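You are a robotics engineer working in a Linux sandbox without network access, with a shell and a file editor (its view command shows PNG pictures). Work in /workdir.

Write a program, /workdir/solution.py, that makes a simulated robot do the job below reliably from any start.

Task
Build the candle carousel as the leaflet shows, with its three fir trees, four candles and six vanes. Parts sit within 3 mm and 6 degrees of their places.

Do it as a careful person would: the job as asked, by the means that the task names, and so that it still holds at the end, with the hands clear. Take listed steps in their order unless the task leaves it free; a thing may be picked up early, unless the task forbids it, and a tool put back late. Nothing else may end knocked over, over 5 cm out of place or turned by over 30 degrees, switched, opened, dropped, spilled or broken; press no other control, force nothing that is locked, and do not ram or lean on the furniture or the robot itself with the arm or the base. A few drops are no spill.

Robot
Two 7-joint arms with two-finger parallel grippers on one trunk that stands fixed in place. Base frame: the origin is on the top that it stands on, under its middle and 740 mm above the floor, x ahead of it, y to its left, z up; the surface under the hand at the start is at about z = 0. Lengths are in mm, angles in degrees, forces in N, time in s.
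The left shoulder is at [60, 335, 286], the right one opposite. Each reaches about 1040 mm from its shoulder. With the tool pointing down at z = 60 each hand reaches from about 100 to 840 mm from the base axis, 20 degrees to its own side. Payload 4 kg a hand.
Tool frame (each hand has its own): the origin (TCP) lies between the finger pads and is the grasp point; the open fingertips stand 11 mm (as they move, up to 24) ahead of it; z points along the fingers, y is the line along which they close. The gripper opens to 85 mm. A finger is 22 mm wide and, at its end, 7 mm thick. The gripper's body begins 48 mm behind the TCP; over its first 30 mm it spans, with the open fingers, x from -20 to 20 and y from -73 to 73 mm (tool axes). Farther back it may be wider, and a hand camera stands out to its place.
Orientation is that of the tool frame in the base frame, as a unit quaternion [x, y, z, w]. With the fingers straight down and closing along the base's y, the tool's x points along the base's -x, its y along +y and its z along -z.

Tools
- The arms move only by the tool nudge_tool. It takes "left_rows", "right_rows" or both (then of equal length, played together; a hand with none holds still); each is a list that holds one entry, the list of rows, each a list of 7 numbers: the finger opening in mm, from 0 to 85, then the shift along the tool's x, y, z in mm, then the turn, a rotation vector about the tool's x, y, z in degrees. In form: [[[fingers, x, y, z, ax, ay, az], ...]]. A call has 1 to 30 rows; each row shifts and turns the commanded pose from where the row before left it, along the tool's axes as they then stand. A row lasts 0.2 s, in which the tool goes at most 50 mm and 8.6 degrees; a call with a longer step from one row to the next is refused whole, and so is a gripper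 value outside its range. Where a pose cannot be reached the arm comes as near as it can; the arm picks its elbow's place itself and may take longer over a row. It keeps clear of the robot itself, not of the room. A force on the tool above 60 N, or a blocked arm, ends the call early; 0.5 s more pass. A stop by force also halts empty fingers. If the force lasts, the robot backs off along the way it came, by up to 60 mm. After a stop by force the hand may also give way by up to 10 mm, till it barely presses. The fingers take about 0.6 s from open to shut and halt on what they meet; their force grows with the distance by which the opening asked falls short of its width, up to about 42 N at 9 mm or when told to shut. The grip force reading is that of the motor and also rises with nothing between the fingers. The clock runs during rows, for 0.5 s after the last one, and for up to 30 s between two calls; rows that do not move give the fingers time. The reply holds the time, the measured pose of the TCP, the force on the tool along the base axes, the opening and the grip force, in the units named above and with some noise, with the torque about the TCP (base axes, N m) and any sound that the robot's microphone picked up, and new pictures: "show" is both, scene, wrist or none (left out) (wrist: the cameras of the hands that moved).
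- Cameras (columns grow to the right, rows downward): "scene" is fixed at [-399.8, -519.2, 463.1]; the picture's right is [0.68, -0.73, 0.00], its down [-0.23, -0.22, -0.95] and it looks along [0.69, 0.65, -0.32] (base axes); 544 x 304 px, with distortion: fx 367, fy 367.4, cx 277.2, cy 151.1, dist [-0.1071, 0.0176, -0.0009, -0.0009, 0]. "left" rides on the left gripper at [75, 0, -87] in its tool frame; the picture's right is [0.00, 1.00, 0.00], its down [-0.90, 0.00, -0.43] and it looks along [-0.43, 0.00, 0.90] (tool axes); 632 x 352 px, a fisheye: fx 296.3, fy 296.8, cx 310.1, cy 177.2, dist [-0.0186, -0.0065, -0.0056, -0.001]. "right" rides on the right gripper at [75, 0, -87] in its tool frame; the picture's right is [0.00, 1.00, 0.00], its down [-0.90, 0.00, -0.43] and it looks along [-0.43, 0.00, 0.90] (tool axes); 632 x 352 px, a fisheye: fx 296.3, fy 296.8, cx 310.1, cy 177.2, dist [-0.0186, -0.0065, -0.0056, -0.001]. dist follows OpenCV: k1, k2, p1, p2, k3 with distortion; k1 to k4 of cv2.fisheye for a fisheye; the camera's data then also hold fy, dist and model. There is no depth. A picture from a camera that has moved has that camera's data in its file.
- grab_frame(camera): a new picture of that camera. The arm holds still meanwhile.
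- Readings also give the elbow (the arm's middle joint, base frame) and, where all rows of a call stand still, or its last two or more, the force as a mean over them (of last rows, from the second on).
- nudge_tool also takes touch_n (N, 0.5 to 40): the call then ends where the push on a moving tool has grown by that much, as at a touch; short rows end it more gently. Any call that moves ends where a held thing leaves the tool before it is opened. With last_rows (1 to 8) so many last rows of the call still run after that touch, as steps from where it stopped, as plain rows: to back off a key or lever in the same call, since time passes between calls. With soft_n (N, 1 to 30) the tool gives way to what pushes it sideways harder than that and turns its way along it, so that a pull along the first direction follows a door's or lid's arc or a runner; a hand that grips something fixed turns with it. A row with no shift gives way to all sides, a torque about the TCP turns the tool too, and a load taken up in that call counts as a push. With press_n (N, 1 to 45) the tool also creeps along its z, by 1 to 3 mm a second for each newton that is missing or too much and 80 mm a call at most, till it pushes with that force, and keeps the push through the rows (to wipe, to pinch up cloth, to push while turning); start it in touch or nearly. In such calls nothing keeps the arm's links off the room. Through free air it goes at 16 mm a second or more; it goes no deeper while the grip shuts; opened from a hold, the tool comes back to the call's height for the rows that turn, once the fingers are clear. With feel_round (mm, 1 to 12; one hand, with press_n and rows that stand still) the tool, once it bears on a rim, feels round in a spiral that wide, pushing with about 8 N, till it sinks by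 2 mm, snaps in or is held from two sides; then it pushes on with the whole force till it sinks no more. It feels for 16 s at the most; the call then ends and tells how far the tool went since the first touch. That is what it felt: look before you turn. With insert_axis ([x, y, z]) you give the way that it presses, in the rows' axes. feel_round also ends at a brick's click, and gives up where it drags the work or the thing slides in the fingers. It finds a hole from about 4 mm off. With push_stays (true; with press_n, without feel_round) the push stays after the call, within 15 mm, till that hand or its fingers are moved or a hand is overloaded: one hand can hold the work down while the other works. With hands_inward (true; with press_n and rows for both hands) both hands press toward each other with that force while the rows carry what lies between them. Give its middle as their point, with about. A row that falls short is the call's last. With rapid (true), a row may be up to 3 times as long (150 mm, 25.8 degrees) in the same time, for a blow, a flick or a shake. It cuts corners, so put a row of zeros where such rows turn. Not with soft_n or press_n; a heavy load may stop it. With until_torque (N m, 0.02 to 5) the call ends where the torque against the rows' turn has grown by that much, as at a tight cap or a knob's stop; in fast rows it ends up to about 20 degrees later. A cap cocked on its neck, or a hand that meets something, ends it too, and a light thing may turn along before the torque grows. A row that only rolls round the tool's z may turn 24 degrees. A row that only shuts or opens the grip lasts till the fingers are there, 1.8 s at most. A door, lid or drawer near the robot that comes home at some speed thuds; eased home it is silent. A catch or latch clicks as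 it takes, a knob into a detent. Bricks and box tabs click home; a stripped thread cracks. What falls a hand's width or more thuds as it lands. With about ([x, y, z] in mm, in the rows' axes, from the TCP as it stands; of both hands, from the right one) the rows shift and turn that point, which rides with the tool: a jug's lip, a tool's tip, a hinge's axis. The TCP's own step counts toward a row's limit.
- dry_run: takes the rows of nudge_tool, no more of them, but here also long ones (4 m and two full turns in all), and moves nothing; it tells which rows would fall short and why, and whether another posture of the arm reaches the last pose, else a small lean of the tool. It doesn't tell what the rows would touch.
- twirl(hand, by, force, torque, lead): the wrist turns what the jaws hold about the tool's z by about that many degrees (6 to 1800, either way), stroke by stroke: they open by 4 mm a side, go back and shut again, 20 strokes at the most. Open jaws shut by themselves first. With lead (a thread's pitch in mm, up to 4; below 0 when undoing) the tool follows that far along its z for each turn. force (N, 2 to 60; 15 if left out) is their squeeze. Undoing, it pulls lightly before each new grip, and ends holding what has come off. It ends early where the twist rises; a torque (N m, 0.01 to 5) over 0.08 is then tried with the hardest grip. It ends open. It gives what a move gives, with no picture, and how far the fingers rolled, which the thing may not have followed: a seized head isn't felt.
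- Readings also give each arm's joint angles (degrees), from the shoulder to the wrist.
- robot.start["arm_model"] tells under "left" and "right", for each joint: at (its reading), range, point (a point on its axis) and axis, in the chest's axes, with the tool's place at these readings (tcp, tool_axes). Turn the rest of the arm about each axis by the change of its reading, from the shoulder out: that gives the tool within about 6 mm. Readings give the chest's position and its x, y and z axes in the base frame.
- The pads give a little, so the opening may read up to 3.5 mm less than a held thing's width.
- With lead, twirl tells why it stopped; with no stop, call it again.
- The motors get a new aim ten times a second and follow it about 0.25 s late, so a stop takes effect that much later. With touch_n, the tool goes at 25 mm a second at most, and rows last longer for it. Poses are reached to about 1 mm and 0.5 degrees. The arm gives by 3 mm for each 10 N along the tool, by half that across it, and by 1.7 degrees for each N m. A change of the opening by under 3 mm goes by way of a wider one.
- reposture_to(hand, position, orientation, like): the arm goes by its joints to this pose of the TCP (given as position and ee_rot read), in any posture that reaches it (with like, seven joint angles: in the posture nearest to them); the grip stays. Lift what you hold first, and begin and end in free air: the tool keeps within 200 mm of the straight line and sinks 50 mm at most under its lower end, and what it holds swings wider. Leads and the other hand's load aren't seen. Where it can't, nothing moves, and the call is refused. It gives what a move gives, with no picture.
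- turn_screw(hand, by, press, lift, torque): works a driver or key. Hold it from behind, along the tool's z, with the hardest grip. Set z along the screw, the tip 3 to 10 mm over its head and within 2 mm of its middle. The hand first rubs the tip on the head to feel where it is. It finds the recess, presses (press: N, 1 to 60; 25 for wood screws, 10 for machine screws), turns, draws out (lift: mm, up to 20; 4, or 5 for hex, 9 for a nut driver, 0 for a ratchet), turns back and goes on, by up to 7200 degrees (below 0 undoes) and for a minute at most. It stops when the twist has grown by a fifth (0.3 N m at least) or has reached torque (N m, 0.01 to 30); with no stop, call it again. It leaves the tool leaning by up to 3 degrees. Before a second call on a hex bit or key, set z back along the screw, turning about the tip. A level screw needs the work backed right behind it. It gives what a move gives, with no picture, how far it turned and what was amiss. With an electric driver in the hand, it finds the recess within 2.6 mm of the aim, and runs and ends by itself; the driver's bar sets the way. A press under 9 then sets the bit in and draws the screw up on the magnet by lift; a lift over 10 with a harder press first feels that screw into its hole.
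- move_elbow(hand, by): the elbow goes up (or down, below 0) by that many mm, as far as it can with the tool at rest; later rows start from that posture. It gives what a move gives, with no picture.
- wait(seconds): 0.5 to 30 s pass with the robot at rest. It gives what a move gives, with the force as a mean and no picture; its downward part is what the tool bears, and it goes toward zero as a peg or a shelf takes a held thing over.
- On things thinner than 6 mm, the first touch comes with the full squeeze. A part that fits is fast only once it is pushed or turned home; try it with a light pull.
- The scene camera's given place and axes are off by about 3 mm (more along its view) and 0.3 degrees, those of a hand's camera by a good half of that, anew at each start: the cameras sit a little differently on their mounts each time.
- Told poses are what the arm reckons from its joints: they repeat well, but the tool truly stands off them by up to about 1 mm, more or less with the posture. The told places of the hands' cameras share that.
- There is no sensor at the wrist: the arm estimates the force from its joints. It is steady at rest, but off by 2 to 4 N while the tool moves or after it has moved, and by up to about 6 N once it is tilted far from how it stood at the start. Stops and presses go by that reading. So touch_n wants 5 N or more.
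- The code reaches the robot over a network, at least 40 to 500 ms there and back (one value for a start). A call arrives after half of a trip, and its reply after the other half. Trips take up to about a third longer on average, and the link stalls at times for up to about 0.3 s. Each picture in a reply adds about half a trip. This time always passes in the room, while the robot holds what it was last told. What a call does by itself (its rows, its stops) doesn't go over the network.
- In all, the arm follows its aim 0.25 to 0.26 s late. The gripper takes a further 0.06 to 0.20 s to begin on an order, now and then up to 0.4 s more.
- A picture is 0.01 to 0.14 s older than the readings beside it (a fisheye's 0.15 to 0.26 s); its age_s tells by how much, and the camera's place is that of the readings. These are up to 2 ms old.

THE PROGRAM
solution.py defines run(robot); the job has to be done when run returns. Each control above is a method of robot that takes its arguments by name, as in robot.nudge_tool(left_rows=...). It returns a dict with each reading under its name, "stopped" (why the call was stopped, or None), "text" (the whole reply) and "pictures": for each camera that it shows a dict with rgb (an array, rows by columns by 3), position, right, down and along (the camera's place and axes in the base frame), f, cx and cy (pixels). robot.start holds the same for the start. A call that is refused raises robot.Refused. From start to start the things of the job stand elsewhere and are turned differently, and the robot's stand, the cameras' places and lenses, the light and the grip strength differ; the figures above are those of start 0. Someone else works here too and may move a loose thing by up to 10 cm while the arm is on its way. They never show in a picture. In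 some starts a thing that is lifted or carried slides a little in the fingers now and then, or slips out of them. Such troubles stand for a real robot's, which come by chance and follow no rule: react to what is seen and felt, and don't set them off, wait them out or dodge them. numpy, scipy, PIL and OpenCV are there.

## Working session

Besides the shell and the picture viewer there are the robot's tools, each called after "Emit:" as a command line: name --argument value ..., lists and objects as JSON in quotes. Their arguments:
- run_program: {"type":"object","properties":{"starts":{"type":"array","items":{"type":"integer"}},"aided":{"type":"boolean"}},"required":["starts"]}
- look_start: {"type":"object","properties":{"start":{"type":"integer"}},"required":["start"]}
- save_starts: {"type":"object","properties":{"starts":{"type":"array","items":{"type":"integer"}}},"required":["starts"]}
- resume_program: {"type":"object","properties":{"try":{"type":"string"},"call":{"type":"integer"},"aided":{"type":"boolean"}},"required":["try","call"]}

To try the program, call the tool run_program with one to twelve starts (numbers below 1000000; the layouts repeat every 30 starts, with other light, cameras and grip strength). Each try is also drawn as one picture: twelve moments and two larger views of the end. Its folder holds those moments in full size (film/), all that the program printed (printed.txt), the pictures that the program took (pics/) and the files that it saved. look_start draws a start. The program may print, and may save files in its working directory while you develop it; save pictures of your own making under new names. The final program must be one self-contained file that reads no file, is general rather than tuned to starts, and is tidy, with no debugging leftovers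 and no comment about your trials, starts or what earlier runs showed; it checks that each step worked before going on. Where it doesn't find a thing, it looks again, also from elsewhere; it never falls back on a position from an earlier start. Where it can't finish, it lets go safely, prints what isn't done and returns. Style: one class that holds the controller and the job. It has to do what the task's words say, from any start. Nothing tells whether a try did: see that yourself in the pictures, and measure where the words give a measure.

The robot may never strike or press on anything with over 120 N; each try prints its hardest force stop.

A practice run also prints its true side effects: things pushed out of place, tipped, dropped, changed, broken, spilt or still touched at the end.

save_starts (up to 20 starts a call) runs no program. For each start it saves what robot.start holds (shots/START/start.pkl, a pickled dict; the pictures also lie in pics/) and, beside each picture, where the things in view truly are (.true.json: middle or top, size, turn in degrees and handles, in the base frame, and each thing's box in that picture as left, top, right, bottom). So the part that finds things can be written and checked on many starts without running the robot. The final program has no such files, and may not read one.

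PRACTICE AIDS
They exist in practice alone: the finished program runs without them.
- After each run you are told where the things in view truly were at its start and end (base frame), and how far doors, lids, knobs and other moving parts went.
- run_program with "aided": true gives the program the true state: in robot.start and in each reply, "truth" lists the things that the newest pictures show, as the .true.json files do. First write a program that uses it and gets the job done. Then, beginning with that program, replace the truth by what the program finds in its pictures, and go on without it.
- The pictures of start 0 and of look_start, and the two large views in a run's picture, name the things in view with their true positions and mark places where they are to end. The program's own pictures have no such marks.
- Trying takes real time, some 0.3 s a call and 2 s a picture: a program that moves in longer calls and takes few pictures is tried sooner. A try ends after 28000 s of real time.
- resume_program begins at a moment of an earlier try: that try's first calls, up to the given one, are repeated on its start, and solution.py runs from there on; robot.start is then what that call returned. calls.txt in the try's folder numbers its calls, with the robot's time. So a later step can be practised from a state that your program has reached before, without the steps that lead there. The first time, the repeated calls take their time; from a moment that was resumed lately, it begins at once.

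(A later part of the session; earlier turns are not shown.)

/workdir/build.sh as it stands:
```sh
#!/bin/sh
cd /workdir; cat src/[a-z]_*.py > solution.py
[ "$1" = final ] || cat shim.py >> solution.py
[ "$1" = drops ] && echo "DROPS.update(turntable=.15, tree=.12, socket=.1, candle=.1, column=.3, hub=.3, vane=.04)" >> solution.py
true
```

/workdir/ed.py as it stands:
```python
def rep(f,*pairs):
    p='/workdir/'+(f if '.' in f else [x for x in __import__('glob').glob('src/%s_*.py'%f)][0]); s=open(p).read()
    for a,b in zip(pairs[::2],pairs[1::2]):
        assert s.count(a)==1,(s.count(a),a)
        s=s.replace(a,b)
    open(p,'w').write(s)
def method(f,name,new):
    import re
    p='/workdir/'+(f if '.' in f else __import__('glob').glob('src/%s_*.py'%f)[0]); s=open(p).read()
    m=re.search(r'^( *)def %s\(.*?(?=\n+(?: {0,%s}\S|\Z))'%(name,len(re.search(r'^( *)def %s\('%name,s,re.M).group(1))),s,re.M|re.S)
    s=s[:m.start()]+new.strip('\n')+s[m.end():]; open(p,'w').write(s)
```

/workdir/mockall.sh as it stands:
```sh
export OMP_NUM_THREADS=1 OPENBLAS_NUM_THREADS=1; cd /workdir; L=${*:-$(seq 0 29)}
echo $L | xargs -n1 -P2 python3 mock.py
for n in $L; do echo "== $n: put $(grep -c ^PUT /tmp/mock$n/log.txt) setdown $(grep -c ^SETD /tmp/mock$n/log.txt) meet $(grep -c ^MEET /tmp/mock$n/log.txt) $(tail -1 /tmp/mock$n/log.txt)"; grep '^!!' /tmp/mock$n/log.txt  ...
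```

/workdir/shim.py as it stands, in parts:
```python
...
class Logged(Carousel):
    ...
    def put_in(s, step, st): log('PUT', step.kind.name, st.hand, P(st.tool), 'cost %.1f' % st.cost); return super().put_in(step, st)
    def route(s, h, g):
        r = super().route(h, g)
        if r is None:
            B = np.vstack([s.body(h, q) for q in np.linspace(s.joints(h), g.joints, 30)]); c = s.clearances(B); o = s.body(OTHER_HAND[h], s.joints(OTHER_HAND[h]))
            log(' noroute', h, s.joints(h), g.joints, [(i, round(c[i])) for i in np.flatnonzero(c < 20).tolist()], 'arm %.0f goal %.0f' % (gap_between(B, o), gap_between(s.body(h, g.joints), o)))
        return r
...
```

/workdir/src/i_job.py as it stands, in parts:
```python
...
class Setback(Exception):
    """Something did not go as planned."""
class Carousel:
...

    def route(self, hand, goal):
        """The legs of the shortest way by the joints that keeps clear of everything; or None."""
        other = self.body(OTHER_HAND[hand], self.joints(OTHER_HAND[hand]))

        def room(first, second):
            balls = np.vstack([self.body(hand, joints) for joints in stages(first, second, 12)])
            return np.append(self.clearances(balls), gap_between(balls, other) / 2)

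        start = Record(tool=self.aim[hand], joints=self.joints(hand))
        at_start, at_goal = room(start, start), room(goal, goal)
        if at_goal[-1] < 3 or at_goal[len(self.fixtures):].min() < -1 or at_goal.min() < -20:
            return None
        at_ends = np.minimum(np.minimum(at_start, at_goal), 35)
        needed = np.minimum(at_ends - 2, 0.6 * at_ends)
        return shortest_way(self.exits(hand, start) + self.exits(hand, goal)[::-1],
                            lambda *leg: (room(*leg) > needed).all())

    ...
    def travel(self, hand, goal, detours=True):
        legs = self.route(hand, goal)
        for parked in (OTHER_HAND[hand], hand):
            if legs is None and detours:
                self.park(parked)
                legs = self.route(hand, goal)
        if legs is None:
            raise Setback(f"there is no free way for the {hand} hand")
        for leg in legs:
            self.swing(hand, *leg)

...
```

```bash
cat /tmp/mockall.txt
```

```text
Traceback (most recent call last):
  File "/workdir/mock.py", line 38, in <module>
    F=[(m,frame(Rotation.from_euler('ZYX',A(e),degrees=True).as_matrix(),A(p))) for m,p,e in re.findall(r' found (\D+) \S+ \[(.*?)\] \[(.*?)\]',t)]
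                ~~~~~~~~~~~~~~~~~~~^^^^^^^^^^^^^^^^^^^^^^^^^
  File "scipy/spatial/transform/_rotation.pyx", line 1428, in scipy.spatial.transform._rotation.Rotation.from_euler
  File "scipy/spatial/transform/_rotation.pyx", line 541, in scipy.spatial.transform._rotation._format_angles
ValueError: Expected `angles` to be at most 2-dimensional with width equal to number of axes specified, got (7,) for shape
Traceback (most recent call last):
  File "/workdir/mock.py", line 38, in <module>
    F=[(m,frame(Rotation.from_euler('ZYX',A(e),degrees=True).as_matrix(),A(p))) for m,p,e in re.findall(r' found (\D+) \S+ \[(.*?)\] \[(.*?)\]',t)]
                ~~~~~~~~~~~~~~~~~~~^^^^^^^^^^^^^^^^^^^^^^^^^
  File "scipy/spatial/transform/_rotation.pyx", line 1428, in scipy.spatial.transform._rotation.Rotation.from_euler
  File "scipy/spatial/transform/_rotation.pyx", line 541, in scipy.spatial.transform._rotation._format_angles
ValueError: Expected `angles` to be at most 2-dimensional with width equal to number of axes specified, got (7,) for shape
Traceback (most recent call last):
  File "/workdir/mock.py", line 38, in <module>
    F=[(m,frame(Rotation.from_euler('ZYX',A(e),degrees=True).as_matrix(),A(p))) for m,p,e in re.findall(r' found (\D+) \S+ \[(.*?)\] \[(.*?)\]',t)]
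                ~~~~~~~~~~~~~~~~~~~^^^^^^^^^^^^^^^^^^^^^^^^^
  File "scipy/spatial/transform/_rotation.pyx", line 1428, in scipy.spatial.transform._rotation.Rotation.from_euler
  File "scipy/spatial/transform/_rotation.pyx", line 541, in scipy.spatial.transform._rotation._format_angles
ValueError: Expected `angles` to be at most 2-dimensional with width equal to number of axes specified, got (7,) for shape
Traceback (most recent call last):
  File "/workdir/mock.py", line 38, in <module>
    F=[(m,frame(Rotation.from_euler('ZYX',A(e),degrees=True).as_matrix(),A(p))) for m,p,e in re.findall(r' found (\D+) \S+ \[(.*?)\] \[(.*?)\]',t)]
                ~~~~~~~~~~~~~~~~~~~^^^^^^^^^^^^^^^^^^^^^^^^^
  File "scipy/spatial/transform/_rotation.pyx", line 1428, in scipy.spatial.transform._rotation.Rotation.from_euler
  File "scipy/spatial/transform/_rotation.pyx", line 541, in scipy.spatial.transform._rotation._format_angles
ValueError: Expected `angles` to be at most 2-dimensional with width equal to number of axes specified, got (7,) for shape
Traceback (most recent call last):
  File "/workdir/mock.py", line 38, in <module>
    F=[(m,frame(Rotation.from_euler('ZYX',A(e),degrees=True).as_matrix(),A(p))) for m,p,e in re.findall(r' found (\D+) \S+ \[(.*?)\] \[(.*?)\]',t)]
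                ~~~~~~~~~~~~~~~~~~~^^^^^^^^^^^^^^^^^^^^^^^^^
  File "scipy/spatial/transform/_rotation.pyx", line 1428, in scipy.spatial.transform._rotation.Rotation.from_euler
  File "scipy/spatial/transform/_rotation.pyx", line 541, in scipy.spatial.transform._rotation._format_angles
ValueError: Expected `angles` to be at most 2-dimensional with width equal to number of axes specified, got (7,) for shape
none for 12
Traceback (most recent call last):
  File "/workdir/mock.py", line 38, in <module>
    F=[(m,frame(Rotation.from_euler('ZYX',A(e),degrees=True).as_matrix(),A(p))) for m,p,e in re.findall(r' found (\D+) \S+ \[(.*?)\] \[(.*?)\]',t)]
                ~~~~~~~~~~~~~~~~~~~^^^^^^^^^^^^^^^^^^^^^^^^^
  File "scipy/spatial/transform/_rotation.pyx", line 1428, in scipy.spatial.transform._rotation.Rotation.from_euler
  File "scipy/spatial/transform/_rotation.pyx", line 541, in scipy.spatial.transform._rotation._format_angles
ValueError: Expected `angles` to be at most 2-dimensional with width equal to number of axes specified, got (7,) for shape
== 0: put 20 setdown 0 meet 12 END 1086 s sim, 78 s real, 528 calls
== 1: put 0 setdown 0 meet 0 
== 2: put 0 setdown 0 meet 0 
== 3: put 20 setdown 0 meet 10 END 1008 s sim, 62 s real, 479 calls
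== 4: put 20 setdown 0 meet 6 END 946 s sim, 56 s real, 450 calls
== 5: put 20 setdown 0 meet 10 END 987 s sim, 51 s real, 472 calls
== 6: put 20 setdown 0 meet 8 END 957 s sim, 50 s real, 462 calls
== 7: put 0 setdown 0 meet 0 
== 8: put 0 setdown 0 meet 0 
== 9: put 20 setdown 0 meet 7 END 954 s sim, 38 s real, 464 calls
== 10: put 0 setdown 0 meet 0 
== 11: put 20 setdown 0 meet 10 END 1019 s sim, 73 s real, 492 calls
== 12: put 0 setdown 0 meet 0 
== 13: put 20 setdown 0 meet 12 END 1083 s sim, 86 s real, 519 calls
== 14: put 20 setdown 0 meet 10 END 1032 s sim, 78 s real, 506 calls
== 15: put 20 setdown 0 meet 8 END 974 s sim, 72 s real, 469 calls
== 16: put 20 setdown 0 meet 8 END 959 s sim, 28 s real, 460 calls
== 17: put 20 setdown 0 meet 10 END 1017 s sim, 61 s real, 490 calls
== 18: put 20 setdown 0 meet 8 END 933 s sim, 40 s real, 457 calls
== 19: put 20 setdown 0 meet 10 END 1000 s sim, 48 s real, 486 calls
== 20: put 20 setdown 0 meet 10 END 1007 s sim, 40 s real, 481 calls
== 21: put 20 setdown 0 meet 12 END 1075 s sim, 85 s real, 510 calls
== 22: put 20 setdown 0 meet 10 END 1056 s sim, 49 s real, 503 calls
== 23: put 20 setdown 0 meet 12 END 1170 s sim, 114 s real, 542 calls
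== 24: put 20 setdown 0 meet 10 END 996 s sim, 79 s real, 486 calls
== 25: put 0 setdown 0 meet 0 
== 26: put 20 setdown 0 meet 10 END 975 s sim, 54 s real, 469 calls
== 27: put 20 setdown 0 meet 12 END 1068 s sim, 65 s real, 511 calls
== 28: put 20 setdown 0 meet 13 END 1156 s sim, 141 s real, 556 calls
      1 !! Setback: there is no free way for the right hand
== 29: put 20 setdown 0 meet 8 END 1003 s sim, 84 s real, 489 calls
```

```bash
cd /workdir; sed -i "s/re.findall(r' found/re.findall(r'\\\\n found/; s/>=24/>=20/" mock.py; sh mockall.sh 1 2 7 8 10 12 25 2>&1 | tail -30; grep -B3 -A3 'no free way' /tmp/mock28/log.txt | sed 's/  */ /g' | cut -c1-250; grep -h 'PICK vane' /tmp/mock25/log.txt /tmp/mock29/log.txt| sed 's/  */ /g'
```

```text
== 1: put 20 setdown 0 meet 11 END 1049 s sim, 105 s real, 525 calls
== 2: put 20 setdown 0 meet 10 END 1028 s sim, 61 s real, 488 calls
== 7: put 20 setdown 0 meet 8 END 977 s sim, 66 s real, 474 calls
== 8: put 20 setdown 0 meet 12 END 1135 s sim, 104 s real, 563 calls
== 10: put 20 setdown 0 meet 10 END 1014 s sim, 113 s real, 499 calls
      1 !! Setback: there is no free way for the right hand
== 12: put 0 setdown 0 meet 0 END 99 s sim, 0 s real, 37 calls
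      1 !! Traceback (most recent call last):
== 25: put 20 setdown 0 meet 12 END 1058 s sim, 114 s real, 506 calls
      2 !! Setback: there is no free way for the left hand
 noroute right [ 81.2 38.6 0. 95.7 -25.1 41.6 159.1] [-27.4 46.2 0. 101.3 -43.8 65.1 148.3] [(8, 13), (14, -15), (17, -3), (18, -36), (19, -16), (20, -8), (22, -9), (23, 20), (24, -9), (25, -9), (26, 18), (28, 10), (29, 16), (30, -4), (32, -5), (33, 
 noroute right [ 81.2 38.6 0. 95.7 -25.1 41.6 159.1] [-27.4 46.2 0. 101.3 -43.8 65.1 148.3] [(8, 13), (14, -15), (17, -3), (18, -36), (19, -16), (20, -8), (22, -9), (23, 20), (24, -9), (25, -9), (26, 18), (28, 10), (29, 16), (30, -4), (32, -5), (33, 
 noroute right [ 81.2 38.6 0. 95.7 -25.1 41.6 159.1] [ 0 -15 0 70 0 62 0] [(8, 13), (12, 7)] arm 121 goal 508
!! Setback: there is no free way for the right hand
MEET right ['[186.1 31.3 107.4] [ 55. -15. 180.]', '[232.6 98.9 105.7] [ 125.1 51.8 -114.8]'] cpu 9.9
 c426 887s r rep [104.1 154.5 95.6] err [0. 0. 0.] F [0. 0. 0.] gap 12 
 c427 890s r rep [144.3 110.8 97. ] err [0. 0. 0.] F [0. 0. 0.] gap 12 
PICK vane [390. 331.6 16. ] left grip 0 [389.8 317.4 57.3] [ 89.3 -3. 180. ] cost 2.3 cpu 0.3
PICK vane [441.7 348.6 4.8] left grip 48 [464.3 362.1 29.9] [ -13.5 -5.1 -172. ] cost 1.9 cpu 0.2
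PICK vane [178.8 287.5 4.2] left grip 73 [204.2 266.2 30.9] [-90.1 -24.2 161.4] cost 3.1 cpu 0.2
PICK vane [186.3 360.9 4.1] left grip 52 [167. 367.3 26.2] [ 84. -54.4 -166.2] cost 5.9 cpu 0.4
PICK vane [345.2 463.9 4.4] left grip 42 [325.6 481.5 29.5] [-86.3 5.1 172. ] cost 2.4 cpu 0.3
PICK vane [457.8 532.6 4. ] left grip 66 [476.1 504.9 30.4] [ 68.2 5.1 -163. ] cost 2.4 cpu 0.2
PICK vane [ 71.9 148.1 4.9] right grip 42 [ 81. 123.4 30. ] [ 65.9 5.1 172. ] cost 5.2 cpu 0.4
PICK vane [241.4 365. 15.2] left grip 4 [242.3 357.2 57. ] [ 96.3 33. 180. ] cost 3.1 cpu 0.2
PICK vane [304.2 419.1 14.9] left grip 0 [302.7 433.2 56.2] [-84.1 -3. 180. ] cost 2.9 cpu 0.2
PICK vane [550.9 438.8 3.9] left grip 48 [569.8 457.2 29. ] [ -0.2 -5.1 -172. ] cost 2.1 cpu 0.1
PICK vane [172.4 525.2 3.7] left grip 67 [177.6 492.4 30.8] [ 48.9 24.2 -161.4] cost 3.1 cpu 0.3
PICK vane [373.6 569.5 3.8] left grip 51 [404.7 566.7 29.6] [ -35.9 30.5 -170.7] cost 2.0 cpu 0.3
```

```bash
cd /workdir; tail -8 /tmp/mock12/log.txt | cut -c1-200; grep -c ' found' runs/013_start42/log.txt runs/012_start42/log.txt; grep -B2 -A1 'no free way' /tmp/mock25/log.txt /tmp/mock10/log.txt | sed 's/  */ /g' | cut -c1-330; python3 - <<'E'
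from ed import *
rep('i','def route(self, hand, goal):','def route(self, hand, goal, margin=35):',
'np.minimum(np.minimum(at_start, at_goal), 35)','np.minimum(np.minimum(at_start, at_goal), margin)',
'''        if legs is None:
            raise Setback(f"there is no free way''','''        if legs is None and self.setbacks > 2:
            legs = self.route(hand, goal, margin=12)
        if legs is None:
            raise Setback(f"there is no free way''')
rep('shim.py','''def route(s, h, g):
        r = super().route(h, g)''','''def route(s, h, g, **k):
        r = super().route(h, g, **k)''')
E
./build.sh
```

```text
  File "<string>", line 1790, in seek
  File "<string>", line 1300, in seek
  File "<string>", line 1277, in review
  File "<string>", line 1272, in matches
  File "<string>", line 543, in colours_shown
AttributeError: 'types.SimpleNamespace' object has no attribute 'colours'

END 99 s sim, 0 s real, 37 calls
runs/013_start42/log.txt:23
runs/012_start42/log.txt:23
/tmp/mock25/log.txt- noroute left [ 76. 49.3 30. 141.2 7.9 43.1 -144.3] [ 21.4 41. 0. 104.8 -96. 61.6 143.6] [(0, -69), (11, -4), (12, 19), (14, -37), (16, 4), (17, 5), (18, -45), (19, -31), (21, -1), (22, -8), (24, -23), (25, 19), (29, 0), (32, -45), (34, -21), (35, -29)] arm 244 goal 423
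/tmp/mock25/log.txt- noroute left [ 76. 49.3 30. 141.2 7.9 43.1 -144.3] [ 0 -15 0 70 0 62 0] [(0, 18), (11, 5), (12, 19), (15, -13), (35, -16)] arm 244 goal 508
/tmp/mock25/log.txt:!! Setback: there is no free way for the left hand
/tmp/mock25/log.txt-MEET left ['[207.3 83.9 148.6] [-20. 0. 90.]', '[220.7 -7.2 148.6] [-160. 35.5 90. ]'] cpu 10.0
--
/tmp/mock25/log.txt- noroute left [ 76. 49.3 30. 141.2 7.9 43.1 -144.3] [-10. 69.8 0. 136.2 -62.5 77.3 112.9] [(7, -16), (11, -57), (12, 19)] arm 244 goal 451
/tmp/mock25/log.txt- noroute left [ 76. 49.3 30. 141.2 7.9 43.1 -144.3] [ 0 -15 0 70 0 62 0] [(0, 18), (11, 5), (12, 19), (15, -13), (35, -16)] arm 244 goal 508
/tmp/mock25/log.txt:!! Setback: there is no free way for the left hand
/tmp/mock25/log.txt-MEET left ['[186.4 1.9 253.3] [-55. -40. 180.]', '[235.5 -68.3 219.4] [ 48.7 53.3 -73.1]'] cpu 10.5
--
/tmp/mock10/log.txt- c454 923s r rep [ 484.4 -330. 732.3] err [0. 0. 0.] F [0. 0. 0.] gap 12 
/tmp/mock10/log.txt- noroute right [ 0. -15. 0. 70. 0. 62. 0.] [ 6.4 53.5 0. 141.1 -79.6 60.4 -29.7] [(14, 14), (18, -11), (19, 10), (21, 17), (26, 8), (31, 17), (32, -5), (33, -35), (35, -6)] arm 455 goal 455
/tmp/mock10/log.txt:!! Setback: there is no free way for the right hand
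/tmp/mock10/log.txt-MEET right ['[ 214.6 -113.3 142.2] [ -55. 85. -180.]', '[184.1 -69.7 205.1] [ 163.2 20.1 -164.8]'] cpu 10.8
```

Emit:
run_program --starts '[99,112,115,119,61,62,67,68,70,72,64,118]'

```text
start 99: the program ran to its end; ended at 1234 s after 634 calls; force stops 0; side effects: carousel vane is still touched; picture: runs/016_start99/film.png
truly, at the start (base frame, mm): carousel base middle [279.0, 105.0, 112.0], turned 88.0 degrees; carousel turntable middle [469.0, -130.0, 17.0], turned -90.0 degrees; wooden fir tree middle [457.0, 81.0, 35.0], turned 176.0 degrees; wooden fir tree middle [356.0, -372.0, 35.0], turned 4.0 degrees; wooden fir tree middle [237.0, -95.0, 35.0], turned -2.0 degrees; brass candle socket middle [441.0, 211.0, 15.0], turned 90.0 degrees; small red candle middle [311.0, -57.0, 47.0], turned -97.0 degrees; brass candle socket middle [368.0, -112.0, 15.0], turned 85.0 degrees; small red candle middle [305.0, -107.0, 47.0], turned -97.0 degrees; brass candle socket middle [410.0, -306.0, 15.0], turned -35.0 degrees; small red candle middle [299.0, -157.0, 47.0], turned -97.0 degrees; brass candle socket middle [606.0, -192.0, 15.0], turned -90.0 degrees; small red candle middle [294.0, -207.0, 47.0], turned -97.0 degrees; turned column middle [596.0, 447.0, 55.0], turned 28.0 degrees; fan hub middle [474.0, 379.0, 21.0], turned -9.0 degrees; fan vane middle [230.0, 450.0, 11.0], turned 180.0 degrees
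truly, at the end (base frame, mm): carousel base middle [280.0, 104.0, 112.0], turned 88.0 degrees; carousel turntable middle [280.0, 103.0, 49.0], turned 124.0 degrees; wooden fir tree middle [323.0, 107.0, 71.0], turned 151.0 degrees; wooden fir tree middle [255.0, 139.0, 71.0], turned 38.0 degrees; wooden fir tree middle [260.0, 64.0, 71.0], turned -118.0 degrees; brass candle socket middle [347.0, 167.0, 31.0], turned 82.0 degrees; small red candle middle [343.0, 38.0, 63.0], turned -98.0 degrees; brass candle socket middle [343.0, 37.0, 31.0], turned 53.0 degrees; small red candle middle [212.0, 41.0, 63.0], turned -8.0 degrees; brass candle socket middle [212.0, 40.0, 31.0], turned -157.0 degrees; small red candle middle [347.0, 167.0, 63.0], turned -68.0 degrees; brass candle socket middle [216.0, 171.0, 31.0], turned -57.0 degrees; small red candle middle [216.0, 171.0, 63.0], turned -8.0 degrees; fan hub middle [280.0, 104.0, 197.0], turned -92.0 degrees; fan vane middle [277.0, 27.0, 198.0], turned -92.0 degrees; fan vane middle [211.0, 68.0, 198.0], turned -152.0 degrees

start 112: the program ran to its end; ended at 1493 s after 747 calls; force stops 0; side effects: none; picture: runs/016_start112/film.png
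truly, at the start (base frame, mm): carousel base middle [323.0, 176.0, 112.0], turned -5.0 degrees; carousel turntable middle [400.0, -32.0, 17.0], turned -96.0 degrees; wooden fir tree middle [65.0, -159.0, 35.0], turned -69.0 degrees; wooden fir tree middle [283.0, -237.0, 35.0], turned 53.0 degrees; wooden fir tree middle [540.0, -171.0, 35.0], turned 69.0 degrees; brass candle socket middle [145.0, 194.0, 15.0], turned 167.0 degrees; small red candle middle [232.0, 9.0, 47.0], turned -91.0 degrees; brass candle socket middle [412.0, -200.0, 15.0], turned -20.0 degrees; small red candle middle [231.0, -41.0, 47.0], turned -91.0 degrees; brass candle socket middle [492.0, -263.0, 15.0], turned 141.0 degrees; small red candle middle [230.0, -91.0, 47.0], turned -91.0 degrees; brass candle socket middle [149.0, 267.0, 15.0], turned 26.0 degrees; small red candle middle [229.0, -141.0, 47.0], turned -91.0 degrees; turned column middle [480.0, 478.0, 55.0], turned -13.0 degrees; fan hub middle [344.0, 620.0, 21.0], turned -142.0 degrees; fan vane middle [215.0, 581.0, 29.0], turned 92.0 degrees
truly, at the end (base frame, mm): carousel base middle [323.0, 177.0, 112.0], turned -5.0 degrees; carousel turntable middle [323.0, 177.0, 49.0], turned -124.0 degrees; wooden fir tree middle [305.0, 216.0, 71.0], turned 17.0 degrees; wooden fir tree middle [366.0, 174.0, 71.0], turned -13.0 degrees; wooden fir tree middle [299.0, 141.0, 71.0], turned 156.0 degrees; brass candle socket middle [264.0, 248.0, 31.0], turned 4.0 degrees; small red candle middle [395.0, 236.0, 63.0], turned -14.0 degrees; brass candle socket middle [252.0, 117.0, 31.0], turned -107.0 degrees; small red candle middle [252.0, 117.0, 63.0], turned -97.0 degrees; brass candle socket middle [394.0, 236.0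, 31.0], turned 141.0 degrees; small red candle middle [264.0, 248.0, 63.0], turned -127.0 degrees; turned column middle [323.0, 176.0, 121.0], turned -13.0 degrees; fan hub middle [323.0, 176.0, 197.0], turned 175.0 degrees; fan vane middle [368.0, 240.0, 198.0], turned 55.0 degrees; fan vane middle [278.0, 113.0, 198.0], turned -125.0 degrees; fan vane middle [355.0, 106.0, 198.0], turned -65.0 degrees

start 115: the program ran to its end; ended at 1562 s after 805 calls; force stops 0; side effects: none; picture: runs/016_start115/film.png
truly, at the start (base frame, mm): carousel base middle [383.0, 33.0, 112.0], turned -92.0 degrees; carousel turntable middle [445.0, -212.0, 17.0], turned 102.0 degrees; wooden fir tree middle [589.0, -300.0, 35.0], turned 87.0 degrees; wooden fir tree middle [574.0, -243.0, 35.0], turned 159.0 degrees; wooden fir tree middle [410.0, -334.0, 35.0], turned -169.0 degrees; brass candle socket middle [159.0, 100.0, 15.0], turned -1.0 degrees; small red candle middle [281.0, -157.0, 47.0], turned -94.0 degrees; brass candle socket middle [173.0, 26.0, 15.0], turned -35.0 degrees; small red candle middle [278.0, -207.0, 47.0], turned -94.0 degrees; brass candle socket middle [181.0, -37.0, 15.0], turned 38.0 degrees; small red candle middle [275.0, -256.0, 47.0], turned -94.0 degrees; brass candle socket middle [697.0, -339.0, 15.0], turned -69.0 degrees; small red candle middle [272.0, -306.0, 47.0], turned -94.0 degrees; turned column middle [651.0, 311.0, 55.0], turned -104.0 degrees; fan hub middle [479.0, 220.0, 21.0], turned -169.0 degrees; fan vane middle [325.0, 512.0, 11.0], turned 94.0 degrees
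truly, at the end (base frame, mm): carousel base middle [383.0, 33.0, 112.0], turned -92.0 degrees; carousel turntable middle [383.0, 33.0, 49.0], turned 178.0 degrees; wooden fir tree middle [406.0, 70.0, 71.0], turned -154.0 degrees; wooden fir tree middle [340.0, 34.0, 71.0], turned -113.0 degrees; wooden fir tree middle [403.0, -5.0, 71.0], turned 69.0 degrees; brass candle socket middle [451.0, 96.0, 31.0], turned 27.0 degrees; small red candle middle [315.0, -29.0, 63.0], turned -66.0 degrees; brass candle socket middle [315.0, -29.0, 31.0], turned -156.0 degrees; small red candle middle [446.0, -34.0, 63.0], turned 174.0 degrees; brass candle socket middle [446.0, -34.0, 31.0], turned -116.0 degrees; small red candle middle [321.0, 101.0, 63.0], turned -6.0 degrees; brass candle socket middle [320.0, 101.0, 31.0], turned -160.0 degrees; small red candle middle [451.0, 96.0, 63.0], turned -126.0 degrees; turned column middle [383.0, 33.0, 121.0], turned -161.0 degrees; fan hub middle [383.0, 33.0, 197.0], turned 176.0 degrees; fan vane middle [349.0, 102.0, 198.0], turned 116.0 degrees

start 119: the program ran to its end; ended at 1353 s after 730 calls; force stops 0; side effects: none; picture: runs/016_start119/film.png
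truly, at the start (base frame, mm): carousel base middle [327.0, 87.0, 112.0], turned -92.0 degrees; carousel turntable middle [388.0, -131.0, 17.0], turned -103.0 degrees; wooden fir tree middle [611.0, -187.0, 35.0], turned 71.0 degrees; wooden fir tree middle [391.0, -295.0, 35.0], turned 73.0 degrees; wooden fir tree middle [399.0, -365.0, 35.0], turned -72.0 degrees; brass candle socket middle [268.0, -185.0, 15.0], turned -156.0 degrees; small red candle middle [166.0, -27.0, 47.0], turned -103.0 degrees; brass candle socket middle [283.0, -295.0, 15.0], turned 148.0 degrees; small red candle middle [155.0, -76.0, 47.0], turned -103.0 degrees; brass candle socket middle [480.0, -275.0, 15.0], turned -140.0 degrees; small red candle middle [144.0, -124.0, 47.0], turned -103.0 degrees; small red candle middle [133.0, -173.0, 47.0], turned -103.0 degrees; turned column middle [442.0, 422.0, 55.0], turned -42.0 degrees; fan hub middle [454.0, 310.0, 21.0], turned -90.0 degrees; fan vane middle [148.0, 481.0, 11.0], turned -138.0 degrees; fan vane middle [247.0, 315.0, 29.0], turned -84.0 degrees
truly, at the end (base frame, mm): carousel base middle [327.0, 87.0, 112.0], turned -92.0 degrees; carousel turntable middle [327.0, 87.0, 49.0], turned -63.0 degrees; wooden fir tree middle [350.0, 123.0, 71.0], turned 163.0 degrees; wooden fir tree middle [284.0, 89.0, 71.0], turned -170.0 degrees; wooden fir tree middle [346.0, 48.0, 71.0], turned 140.0 degrees; brass candle socket middle [391.0, 20.0, 31.0], turned -97.0 degrees; small red candle middle [391.0, 20.0, 63.0], turned -45.0 degrees; brass candle socket middle [264.0, 155.0, 31.0], turned -140.0 degrees; small red candle middle [395.0, 151.0, 63.0], turned -14.0 degrees; brass candle socket middle [395.0, 151.0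, 31.0], turned 29.0 degrees; small red candle middle [264.0, 155.0, 63.0], turned -15.0 degrees; turned column middle [328.0, 87.0, 121.0], turned -112.0 degrees; fan hub middle [328.0, 87.0, 197.0], turned -150.0 degrees; fan vane middle [261.0, 126.0, 198.0], turned 150.0 degrees; fan vane middle [328.0, 165.0, 198.0], turned 90.0 degrees; fan vane middle [395.0, 126.0, 198.0], turned 30.0 degrees

start 61: the program ran to its end; ended at 1659 s after 852 calls; force stops 0; side effects: none; picture: runs/016_start61/film.png
truly, at the start (base frame, mm): carousel base middle [379.0, 22.0, 112.0], turned -93.0 degrees; carousel turntable middle [439.0, -194.0, 17.0], turned -97.0 degrees; wooden fir tree middle [409.0, -330.0, 35.0], turned 135.0 degrees; wooden fir tree middle [488.0, -320.0, 35.0], turned -69.0 degrees; wooden fir tree middle [430.0, -414.0, 35.0], turned 109.0 degrees; brass candle socket middle [222.0, -387.0, 15.0], turned 166.0 degrees; small red candle middle [275.0, -166.0, 47.0], turned -86.0 degrees; brass candle socket middle [620.0, -201.0, 15.0], turned -57.0 degrees; small red candle middle [278.0, -216.0, 47.0], turned -86.0 degrees; brass candle socket middle [218.0, -12.0, 15.0], turned 1.0 degrees; small red candle middle [281.0, -266.0, 47.0], turned -86.0 degrees; brass candle socket middle [635.0, -300.0, 15.0], turned -172.0 degrees; small red candle middle [284.0, -316.0, 47.0], turned -86.0 degrees; turned column middle [465.0, 353.0, 55.0], turned 78.0 degrees; fan hub middle [472.0, 224.0, 21.0], turned 83.0 degrees; fan vane middle [181.0, 393.0, 11.0], turned 78.0 degrees
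truly, at the end (base frame, mm): carousel base middle [380.0, 22.0, 112.0], turned -93.0 degrees; carousel turntable middle [380.0, 22.0, 49.0], turned -3.0 degrees; wooden fir tree middle [423.0, 20.0, 71.0], turned 102.0 degrees; wooden fir tree middle [360.0, 61.0, 71.0], turned 48.0 degrees; brass candle socket middle [448.0, 84.0, 31.0], turned 159.0 degrees; small red candle middle [442.0, -45.0, 63.0], turned -119.0 degrees; brass candle socket middle [317.0, 90.0, 31.0], turned -55.0 degrees; small red candle middle [311.0, -41.0, 63.0], turned 1.0 degrees; brass candle socket middle [311.0, -41.0, 31.0], turned 28.0 degrees; small red candle middle [448.0, 85.0, 63.0], turned -119.0 degrees; brass candle socket middle [442.0, -46.0, 31.0], turned 32.0 degrees; small red candle middle [317.0, 90.0, 63.0], turned 61.0 degrees; fan hub middle [380.0, 22.0, 197.0], turned 88.0 degrees; fan vane middle [378.0, -56.0, 198.0], turned -92.0 degrees; fan vane middle [312.0, -15.0, 198.0], turned -152.0 degrees; fan vane middle [446.0, -19.0, 198.0], turned -32.0 degrees

start 62: the program ran to its end; ended at 1234 s after 661 calls; force stops 0; side effects: none; picture: runs/016_start62/film.png
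truly, at the start (base frame, mm): carousel base middle [401.0, 245.0, 112.0], turned -91.0 degrees; carousel turntable middle [466.0, 38.0, 17.0], turned -90.0 degrees; wooden fir tree middle [649.0, -47.0, 35.0], turned -176.0 degrees; wooden fir tree middle [355.0, 83.0, 35.0], turned -26.0 degrees; wooden fir tree middle [454.0, -165.0, 35.0], turned 76.0 degrees; brass candle socket middle [160.0, 151.0, 15.0], turned -87.0 degrees; small red candle middle [240.0, 44.0, 47.0], turned -74.0 degrees; brass candle socket middle [109.0, -47.0, 15.0], turned 114.0 degrees; small red candle middle [254.0, -4.0, 47.0], turned -74.0 degrees; brass candle socket middle [579.0, -142.0, 15.0], turned -121.0 degrees; small red candle middle [268.0, -52.0, 47.0], turned -74.0 degrees; brass candle socket middle [499.0, -104.0, 15.0], turned -22.0 degrees; small red candle middle [282.0, -100.0, 47.0], turned -74.0 degrees; turned column middle [465.0, 453.0, 55.0], turned -102.0 degrees; fan hub middle [190.0, 363.0, 21.0], turned 124.0 degrees; fan vane middle [265.0, 639.0, 11.0], turned 67.0 degrees
truly, at the end (base frame, mm): carousel base middle [401.0, 245.0, 112.0], turned -91.0 degrees; carousel turntable middle [400.0, 245.0, 49.0], turned -61.0 degrees; wooden fir tree middle [422.0, 207.0, 71.0], turned -87.0 degrees; wooden fir tree middle [357.0, 246.0, 71.0], turned -105.0 degrees; brass candle socket middle [335.0, 181.0, 31.0], turned -57.0 degrees; small red candle middle [334.0, 181.0, 63.0], turned -44.0 degrees; small red candle middle [466.0, 180.0, 63.0], turned -74.0 degrees; brass candle socket middle [336.0, 311.0, 31.0], turned -39.0 degrees; small red candle middle [467.0, 310.0, 63.0], turned -74.0 degrees; brass candle socket middle [466.0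, 179.0, 31.0], turned -23.0 degrees; small red candle middle [336.0, 312.0, 63.0], turned 46.0 degrees; turned column middle [401.0, 245.0, 121.0], turned -162.0 degrees; fan hub middle [401.0, 245.0, 197.0], turned 31.0 degrees; fan vane middle [334.0, 206.0, 198.0], turned -149.0 degrees; fan vane middle [400.0, 322.0, 198.0], turned 90.0 degrees; fan vane middle [467.0, 284.0, 198.0], turned 31.0 degrees

start 67: the program ran to its end; ended at 1353 s after 683 calls; force stops 0; side effects: none; picture: runs/016_start67/film.png
truly, at the start (base frame, mm): carousel base middle [340.0, 205.0, 112.0], turned -91.0 degrees; carousel turntable middle [419.0, -30.0, 17.0], turned -90.0 degrees; wooden fir tree middle [571.0, -82.0, 35.0], turned 50.0 degrees; wooden fir tree middle [329.0, -153.0, 35.0], turned 16.0 degrees; wooden fir tree middle [430.0, -153.0, 35.0], turned 59.0 degrees; brass candle socket middle [159.0, 252.0, 15.0], turned -78.0 degrees; small red candle middle [141.0, 136.0, 47.0], turned -102.0 degrees; brass candle socket middle [523.0, -210.0, 15.0], turned 80.0 degrees; small red candle middle [131.0, 87.0, 47.0], turned -102.0 degrees; brass candle socket middle [263.0, -43.0, 15.0], turned -51.0 degrees; small red candle middle [121.0, 38.0, 47.0], turned -102.0 degrees; brass candle socket middle [255.0, -202.0, 15.0], turned -23.0 degrees; small red candle middle [110.0, -11.0, 47.0], turned -102.0 degrees; turned column middle [623.0, 484.0, 55.0], turned 51.0 degrees; fan hub middle [454.0, 410.0, 21.0], turned -90.0 degrees; fan vane middle [73.0, 537.0, 11.0], turned -40.0 degrees
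truly, at the end (base frame, mm): carousel base middle [340.0, 205.0, 112.0], turned -91.0 degrees; carousel turntable middle [340.0, 205.0, 49.0], turned -31.0 degrees; wooden fir tree middle [376.0, 182.0, 71.0], turned 135.0 degrees; wooden fir tree middle [302.0, 184.0, 71.0], turned 177.0 degrees; brass candle socket middle [407.0, 268.0, 31.0], turned 36.0 degrees; small red candle middle [273.0, 141.0, 63.0], turned -103.0 degrees; brass candle socket middle [276.0, 271.0, 31.0], turned 169.0 degrees; brass candle socket middle [404.0, 137.0, 31.0], turned -118.0 degrees; small red candle middle [407.0, 268.0, 63.0], turned -73.0 degrees; brass candle socket middle [273.0, 141.0, 31.0], turned -7.0 degrees; turned column middle [339.0, 205.0, 121.0], turned 20.0 degrees; fan hub middle [339.0, 204.0, 197.0], turned 180.0 degrees; fan vane middle [378.0, 137.0, 198.0], turned -60.0 degrees; fan vane middle [301.0, 137.0, 198.0], turned -120.0 degrees; fan vane middle [378.0, 271.0, 198.0], turned 60.0 degrees; fan vane middle [262.0, 204.0, 198.0], turned 180.0 degrees

start 68: the program ran to its end; ended at 1584 s after 806 calls; force stops 0; side effects: none; picture: runs/016_start68/film.png
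truly, at the start (base frame, mm): carousel base middle [376.0, -47.0, 112.0], turned -97.0 degrees; carousel turntable middle [427.0, -307.0, 17.0], turned 86.0 degrees; wooden fir tree middle [362.0, -488.0, 35.0], turned 41.0 degrees; wooden fir tree middle [617.0, -385.0, 35.0], turned 49.0 degrees; wooden fir tree middle [629.0, -452.0, 35.0], turned -171.0 degrees; brass candle socket middle [178.0, -175.0, 15.0], turned -73.0 degrees; small red candle middle [267.0, -270.0, 47.0], turned -85.0 degrees; brass candle socket middle [584.0, -323.0, 15.0], turned 126.0 degrees; small red candle middle [271.0, -320.0, 47.0], turned -85.0 degrees; brass candle socket middle [223.0, -487.0, 15.0], turned 118.0 degrees; small red candle middle [275.0, -370.0, 47.0], turned -85.0 degrees; brass candle socket middle [445.0, -424.0, 15.0], turned 72.0 degrees; small red candle middle [279.0, -419.0, 47.0], turned -85.0 degrees; turned column middle [659.0, 280.0, 55.0], turned 47.0 degrees; fan hub middle [494.0, 190.0, 21.0], turned -97.0 degrees; fan vane middle [172.0, 280.0, 11.0], turned -135.0 degrees
truly, at the end (base frame, mm): carousel base middle [375.0, -46.0, 112.0], turned -97.0 degrees; carousel turntable middle [375.0, -47.0, 49.0], turned 172.0 degrees; wooden fir tree middle [401.0, -13.0, 71.0], turned 33.0 degrees; wooden fir tree middle [332.0, -41.0, 71.0], turned 102.0 degrees; wooden fir tree middle [392.0, -87.0, 71.0], turned 32.0 degrees; brass candle socket middle [449.0, 10.0, 31.0], turned -22.0 degrees; small red candle middle [432.0, -120.0, 63.0], turned 178.0 degrees; brass candle socket middle [432.0, -120.0, 31.0], turned 148.0 degrees; small red candle middle [303.0, -102.0, 63.0], turned -3.0 degrees; brass candle socket middle [303.0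, -102.0, 31.0], turned 172.0 degrees; small red candle middle [320.0, 27.0, 63.0], turned -63.0 degrees; brass candle socket middle [320.0, 27.0, 31.0], turned -42.0 degrees; small red candle middle [449.0, 10.0, 63.0], turned -63.0 degrees; turned column middle [375.0, -46.0, 121.0], turned 43.0 degrees; fan hub middle [375.0, -46.0, 197.0], turned -99.0 degrees; fan vane middle [435.0, -95.0, 198.0], turned -39.0 degrees

start 70: the program ran to its end; ended at 1491 s after 776 calls; force stops 0; side effects: none; picture: runs/016_start70/film.png
truly, at the start (base frame, mm): carousel base middle [391.0, -46.0, 112.0], turned -84.0 degrees; carousel turntable middle [453.0, -333.0, 17.0], turned -100.0 degrees; wooden fir tree middle [596.0, -368.0, 35.0], turned 99.0 degrees; wooden fir tree middle [327.0, -470.0, 35.0], turned -153.0 degrees; wooden fir tree middle [595.0, -306.0, 35.0], turned 37.0 degrees; brass candle socket middle [224.0, -216.0, 15.0], turned 62.0 degrees; small red candle middle [319.0, -217.0, 47.0], turned -95.0 degrees; brass candle socket middle [681.0, -328.0, 15.0], turned 33.0 degrees; small red candle middle [315.0, -267.0, 47.0], turned -95.0 degrees; brass candle socket middle [641.0, -496.0, 15.0], turned 139.0 degrees; small red candle middle [311.0, -317.0, 47.0], turned -95.0 degrees; brass candle socket middle [420.0, -473.0, 15.0], turned 67.0 degrees; small red candle middle [307.0, -366.0, 47.0], turned -95.0 degrees; turned column middle [513.0, 292.0, 55.0], turned 80.0 degrees; fan hub middle [494.0, 176.0, 21.0], turned -85.0 degrees; fan vane middle [460.0, 302.0, 11.0], turned 74.0 degrees
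truly, at the end (base frame, mm): carousel base middle [391.0, -47.0, 112.0], turned -84.0 degrees; carousel turntable middle [392.0, -46.0, 49.0], turned -24.0 degrees; wooden fir tree middle [387.0, -4.0, 71.0], turned -75.0 degrees; wooden fir tree middle [357.0, -72.0, 71.0], turned 2.0 degrees; wooden fir tree middle [431.0, -64.0, 71.0], turned 103.0 degrees; brass candle socket middle [449.0, 26.0, 31.0], turned 127.0 degrees; small red candle middle [464.0, -105.0, 63.0], turned -58.0 degrees; brass candle socket middle [463.0, -105.0, 31.0], turned 103.0 degrees; small red candle middle [334.0, -119.0, 63.0], turned -89.0 degrees; brass candle socket middle [334.0, -119.0, 31.0], turned -1.0 degrees; small red candle middle [320.0, 12.0, 63.0], turned 2.0 degrees; brass candle socket middle [320.0, 11.0, 31.0], turned 165.0 degrees; small red candle middle [450.0, 26.0, 63.0], turned -28.0 degrees; turned column middle [391.0, -47.0, 121.0], turned 60.0 degrees; fan hub middle [392.0, -47.0, 197.0], turned -80.0 degrees; fan vane middle [405.0, -123.0, 198.0], turned -80.0 degrees

start 72: the program ran to its end; ended at 1284 s after 720 calls; force stops 0; side effects: none; picture: runs/016_start72/film.png
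truly, at the start (base frame, mm): carousel base middle [398.0, -50.0, 112.0], turned -97.0 degrees; carousel turntable middle [469.0, -280.0, 17.0], turned -90.0 degrees; wooden fir tree middle [606.0, -309.0, 35.0], turned -17.0 degrees; wooden fir tree middle [243.0, -350.0, 35.0], turned -166.0 degrees; wooden fir tree middle [589.0, -424.0, 35.0], turned -127.0 degrees; brass candle socket middle [129.0, -168.0, 15.0], turned 76.0 degrees; small red candle middle [355.0, -227.0, 47.0], turned -95.0 degrees; brass candle socket middle [430.0, -511.0, 15.0], turned 139.0 degrees; small red candle middle [350.0, -276.0, 47.0], turned -95.0 degrees; brass candle socket middle [476.0, -444.0, 15.0], turned 7.0 degrees; small red candle middle [346.0, -326.0, 47.0], turned -95.0 degrees; brass candle socket middle [489.0, -391.0, 15.0], turned -61.0 degrees; small red candle middle [341.0, -376.0, 47.0], turned -95.0 degrees; turned column middle [705.0, 246.0, 55.0], turned -130.0 degrees; fan hub middle [495.0, 161.0, 21.0], turned -91.0 degrees; fan vane middle [151.0, 242.0, 11.0], turned -13.0 degrees
truly, at the end (base frame, mm): carousel base middle [398.0, -50.0, 112.0], turned -97.0 degrees; carousel turntable middle [397.0, -50.0, 49.0], turned -37.0 degrees; wooden fir tree middle [432.0, -76.0, 71.0], turned 7.0 degrees; wooden fir tree middle [402.0, -7.0, 71.0], turned -53.0 degrees; wooden fir tree middle [358.0, -68.0, 71.0], turned -14.0 degrees; brass candle socket middle [471.0, 7.0, 31.0], turned 135.0 degrees; small red candle middle [470.0, 7.0, 63.0], turned -102.0 degrees; brass candle socket middle [325.0, -106.0, 31.0], turned -108.0 degrees; small red candle middle [341.0, 23.0, 63.0], turned -42.0 degrees; brass candle socket middle [455.0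, -122.0, 31.0], turned -137.0 degrees; small red candle middle [455.0, -122.0, 63.0], turned -103.0 degrees; brass candle socket middle [341.0, 23.0, 31.0], turned 24.0 degrees; small red candle middle [325.0, -107.0, 63.0], turned -72.0 degrees; fan hub middle [398.0, -50.0, 197.0], turned -156.0 degrees; fan vane middle [390.0, -127.0, 198.0], turned -96.0 degrees; fan vane middle [469.0, -18.0, 198.0], turned 24.0 degrees

start 64: the program ran to its end; ended at 1363 s after 614 calls; force stops 0; side effects: none; picture: runs/016_start64/film.png
truly, at the start (base frame, mm): carousel base middle [379.0, 45.0, 112.0], turned -90.0 degrees; carousel turntable middle [404.0, -207.0, 17.0], turned 8.0 degrees; wooden fir tree middle [593.0, -201.0, 35.0], turned 123.0 degrees; wooden fir tree middle [546.0, -303.0, 35.0], turned -91.0 degrees; wooden fir tree middle [446.0, -399.0, 35.0], turned -128.0 degrees; brass candle socket middle [201.0, 55.0, 15.0], turned 166.0 degrees; small red candle middle [250.0, -120.0, 47.0], turned -91.0 degrees; brass candle socket middle [137.0, -42.0, 15.0], turned 17.0 degrees; small red candle middle [249.0, -170.0, 47.0], turned -91.0 degrees; brass candle socket middle [236.0, -344.0, 15.0], turned -93.0 degrees; small red candle middle [249.0, -220.0, 47.0], turned -91.0 degrees; brass candle socket middle [414.0, -319.0, 15.0], turned -140.0 degrees; small red candle middle [248.0, -270.0, 47.0], turned -91.0 degrees; turned column middle [506.0, 493.0, 55.0], turned 62.0 degrees; fan hub middle [587.0, 381.0, 21.0], turned -91.0 degrees; fan vane middle [347.0, 430.0, 29.0], turned 79.0 degrees
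truly, at the end (base frame, mm): carousel base middle [379.0, 45.0, 112.0], turned -90.0 degrees; carousel turntable middle [380.0, 45.0, 49.0], turned 90.0 degrees; wooden fir tree middle [380.0, 89.0, 71.0], turned 30.0 degrees; wooden fir tree middle [342.0, 24.0, 71.0], turned -8.0 degrees; brass candle socket middle [314.0, -19.0, 31.0], turned 168.0 degrees; small red candle middle [314.0, -19.0, 63.0], turned -91.0 degrees; brass candle socket middle [314.0, 111.0, 31.0], turned -43.0 degrees; small red candle middle [444.0, -19.0, 63.0], turned -90.0 degrees; small red candle middle [445.0, 110.0, 63.0], turned -1.0 degrees; brass candle socket middle [444.0, -19.0, 31.0], turned 100.0 degrees; small red candle middle [314.0, 111.0, 63.0], turned -1.0 degrees; turned column middle [379.0, 45.0, 121.0], turned -22.0 degrees; fan hub middle [379.0, 45.0, 197.0], turned -180.0 degrees; fan vane middle [417.0, 113.0, 198.0], turned 60.0 degrees; fan vane middle [341.0, -22.0, 198.0], turned -120.0 degrees; fan vane middle [418.0, -21.0, 198.0], turned -60.0 degrees

start 118: the program ran to its end; ended at 1455 s after 762 calls; force stops 0; side effects: none; picture: runs/016_start118/film.png
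truly, at the start (base frame, mm): carousel base middle [357.0, -14.0, 112.0], turned -90.0 degrees; carousel turntable middle [412.0, -245.0, 17.0], turned -89.0 degrees; wooden fir tree middle [558.0, -254.0, 35.0], turned 61.0 degrees; wooden fir tree middle [591.0, -431.0, 35.0], turned -131.0 degrees; wooden fir tree middle [81.0, -220.0, 35.0], turned -142.0 degrees; brass candle socket middle [159.0, -41.0, 15.0], turned 138.0 degrees; small red candle middle [219.0, -237.0, 47.0], turned -67.0 degrees; brass candle socket middle [405.0, -436.0, 15.0], turned -8.0 degrees; small red candle middle [239.0, -283.0, 47.0], turned -67.0 degrees; brass candle socket middle [503.0, -344.0, 15.0], turned -86.0 degrees; small red candle middle [259.0, -329.0, 47.0], turned -67.0 degrees; brass candle socket middle [211.0, -167.0, 15.0], turned 92.0 degrees; small red candle middle [278.0, -375.0, 47.0], turned -67.0 degrees; turned column middle [380.0, 379.0, 55.0], turned -174.0 degrees; fan hub middle [601.0, 278.0, 21.0], turned 175.0 degrees; fan vane middle [266.0, 399.0, 11.0], turned 164.0 degrees
truly, at the end (base frame, mm): carousel base middle [357.0, -14.0, 112.0], turned -90.0 degrees; carousel turntable middle [357.0, -15.0, 49.0], turned -31.0 degrees; wooden fir tree middle [395.0, -37.0, 71.0], turned 90.0 degrees; wooden fir tree middle [319.0, -35.0, 71.0], turned -41.0 degrees; wooden fir tree middle [358.0, 28.0, 71.0], turned -113.0 degrees; brass candle socket middle [292.0, 51.0, 31.0], turned 82.0 degrees; small red candle middle [423.0, 50.0, 63.0], turned -7.0 degrees; brass candle socket middle [292.0, -80.0, 31.0], turned 141.0 degrees; small red candle middle [422.0, -80.0, 63.0], turned -157.0 degrees; brass candle socket middle [422.0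, -80.0, 31.0], turned -116.0 degrees; small red candle middle [292.0, -80.0, 63.0], turned -67.0 degrees; brass candle socket middle [423.0, 50.0, 31.0], turned -174.0 degrees; small red candle middle [292.0, 51.0, 63.0], turned 83.0 degrees; turned column middle [357.0, -14.0, 121.0], turned 124.0 degrees; fan hub middle [357.0, -14.0, 197.0], turned 87.0 degrees; fan vane middle [288.0, -49.0, 198.0], turned -153.0 degrees
```

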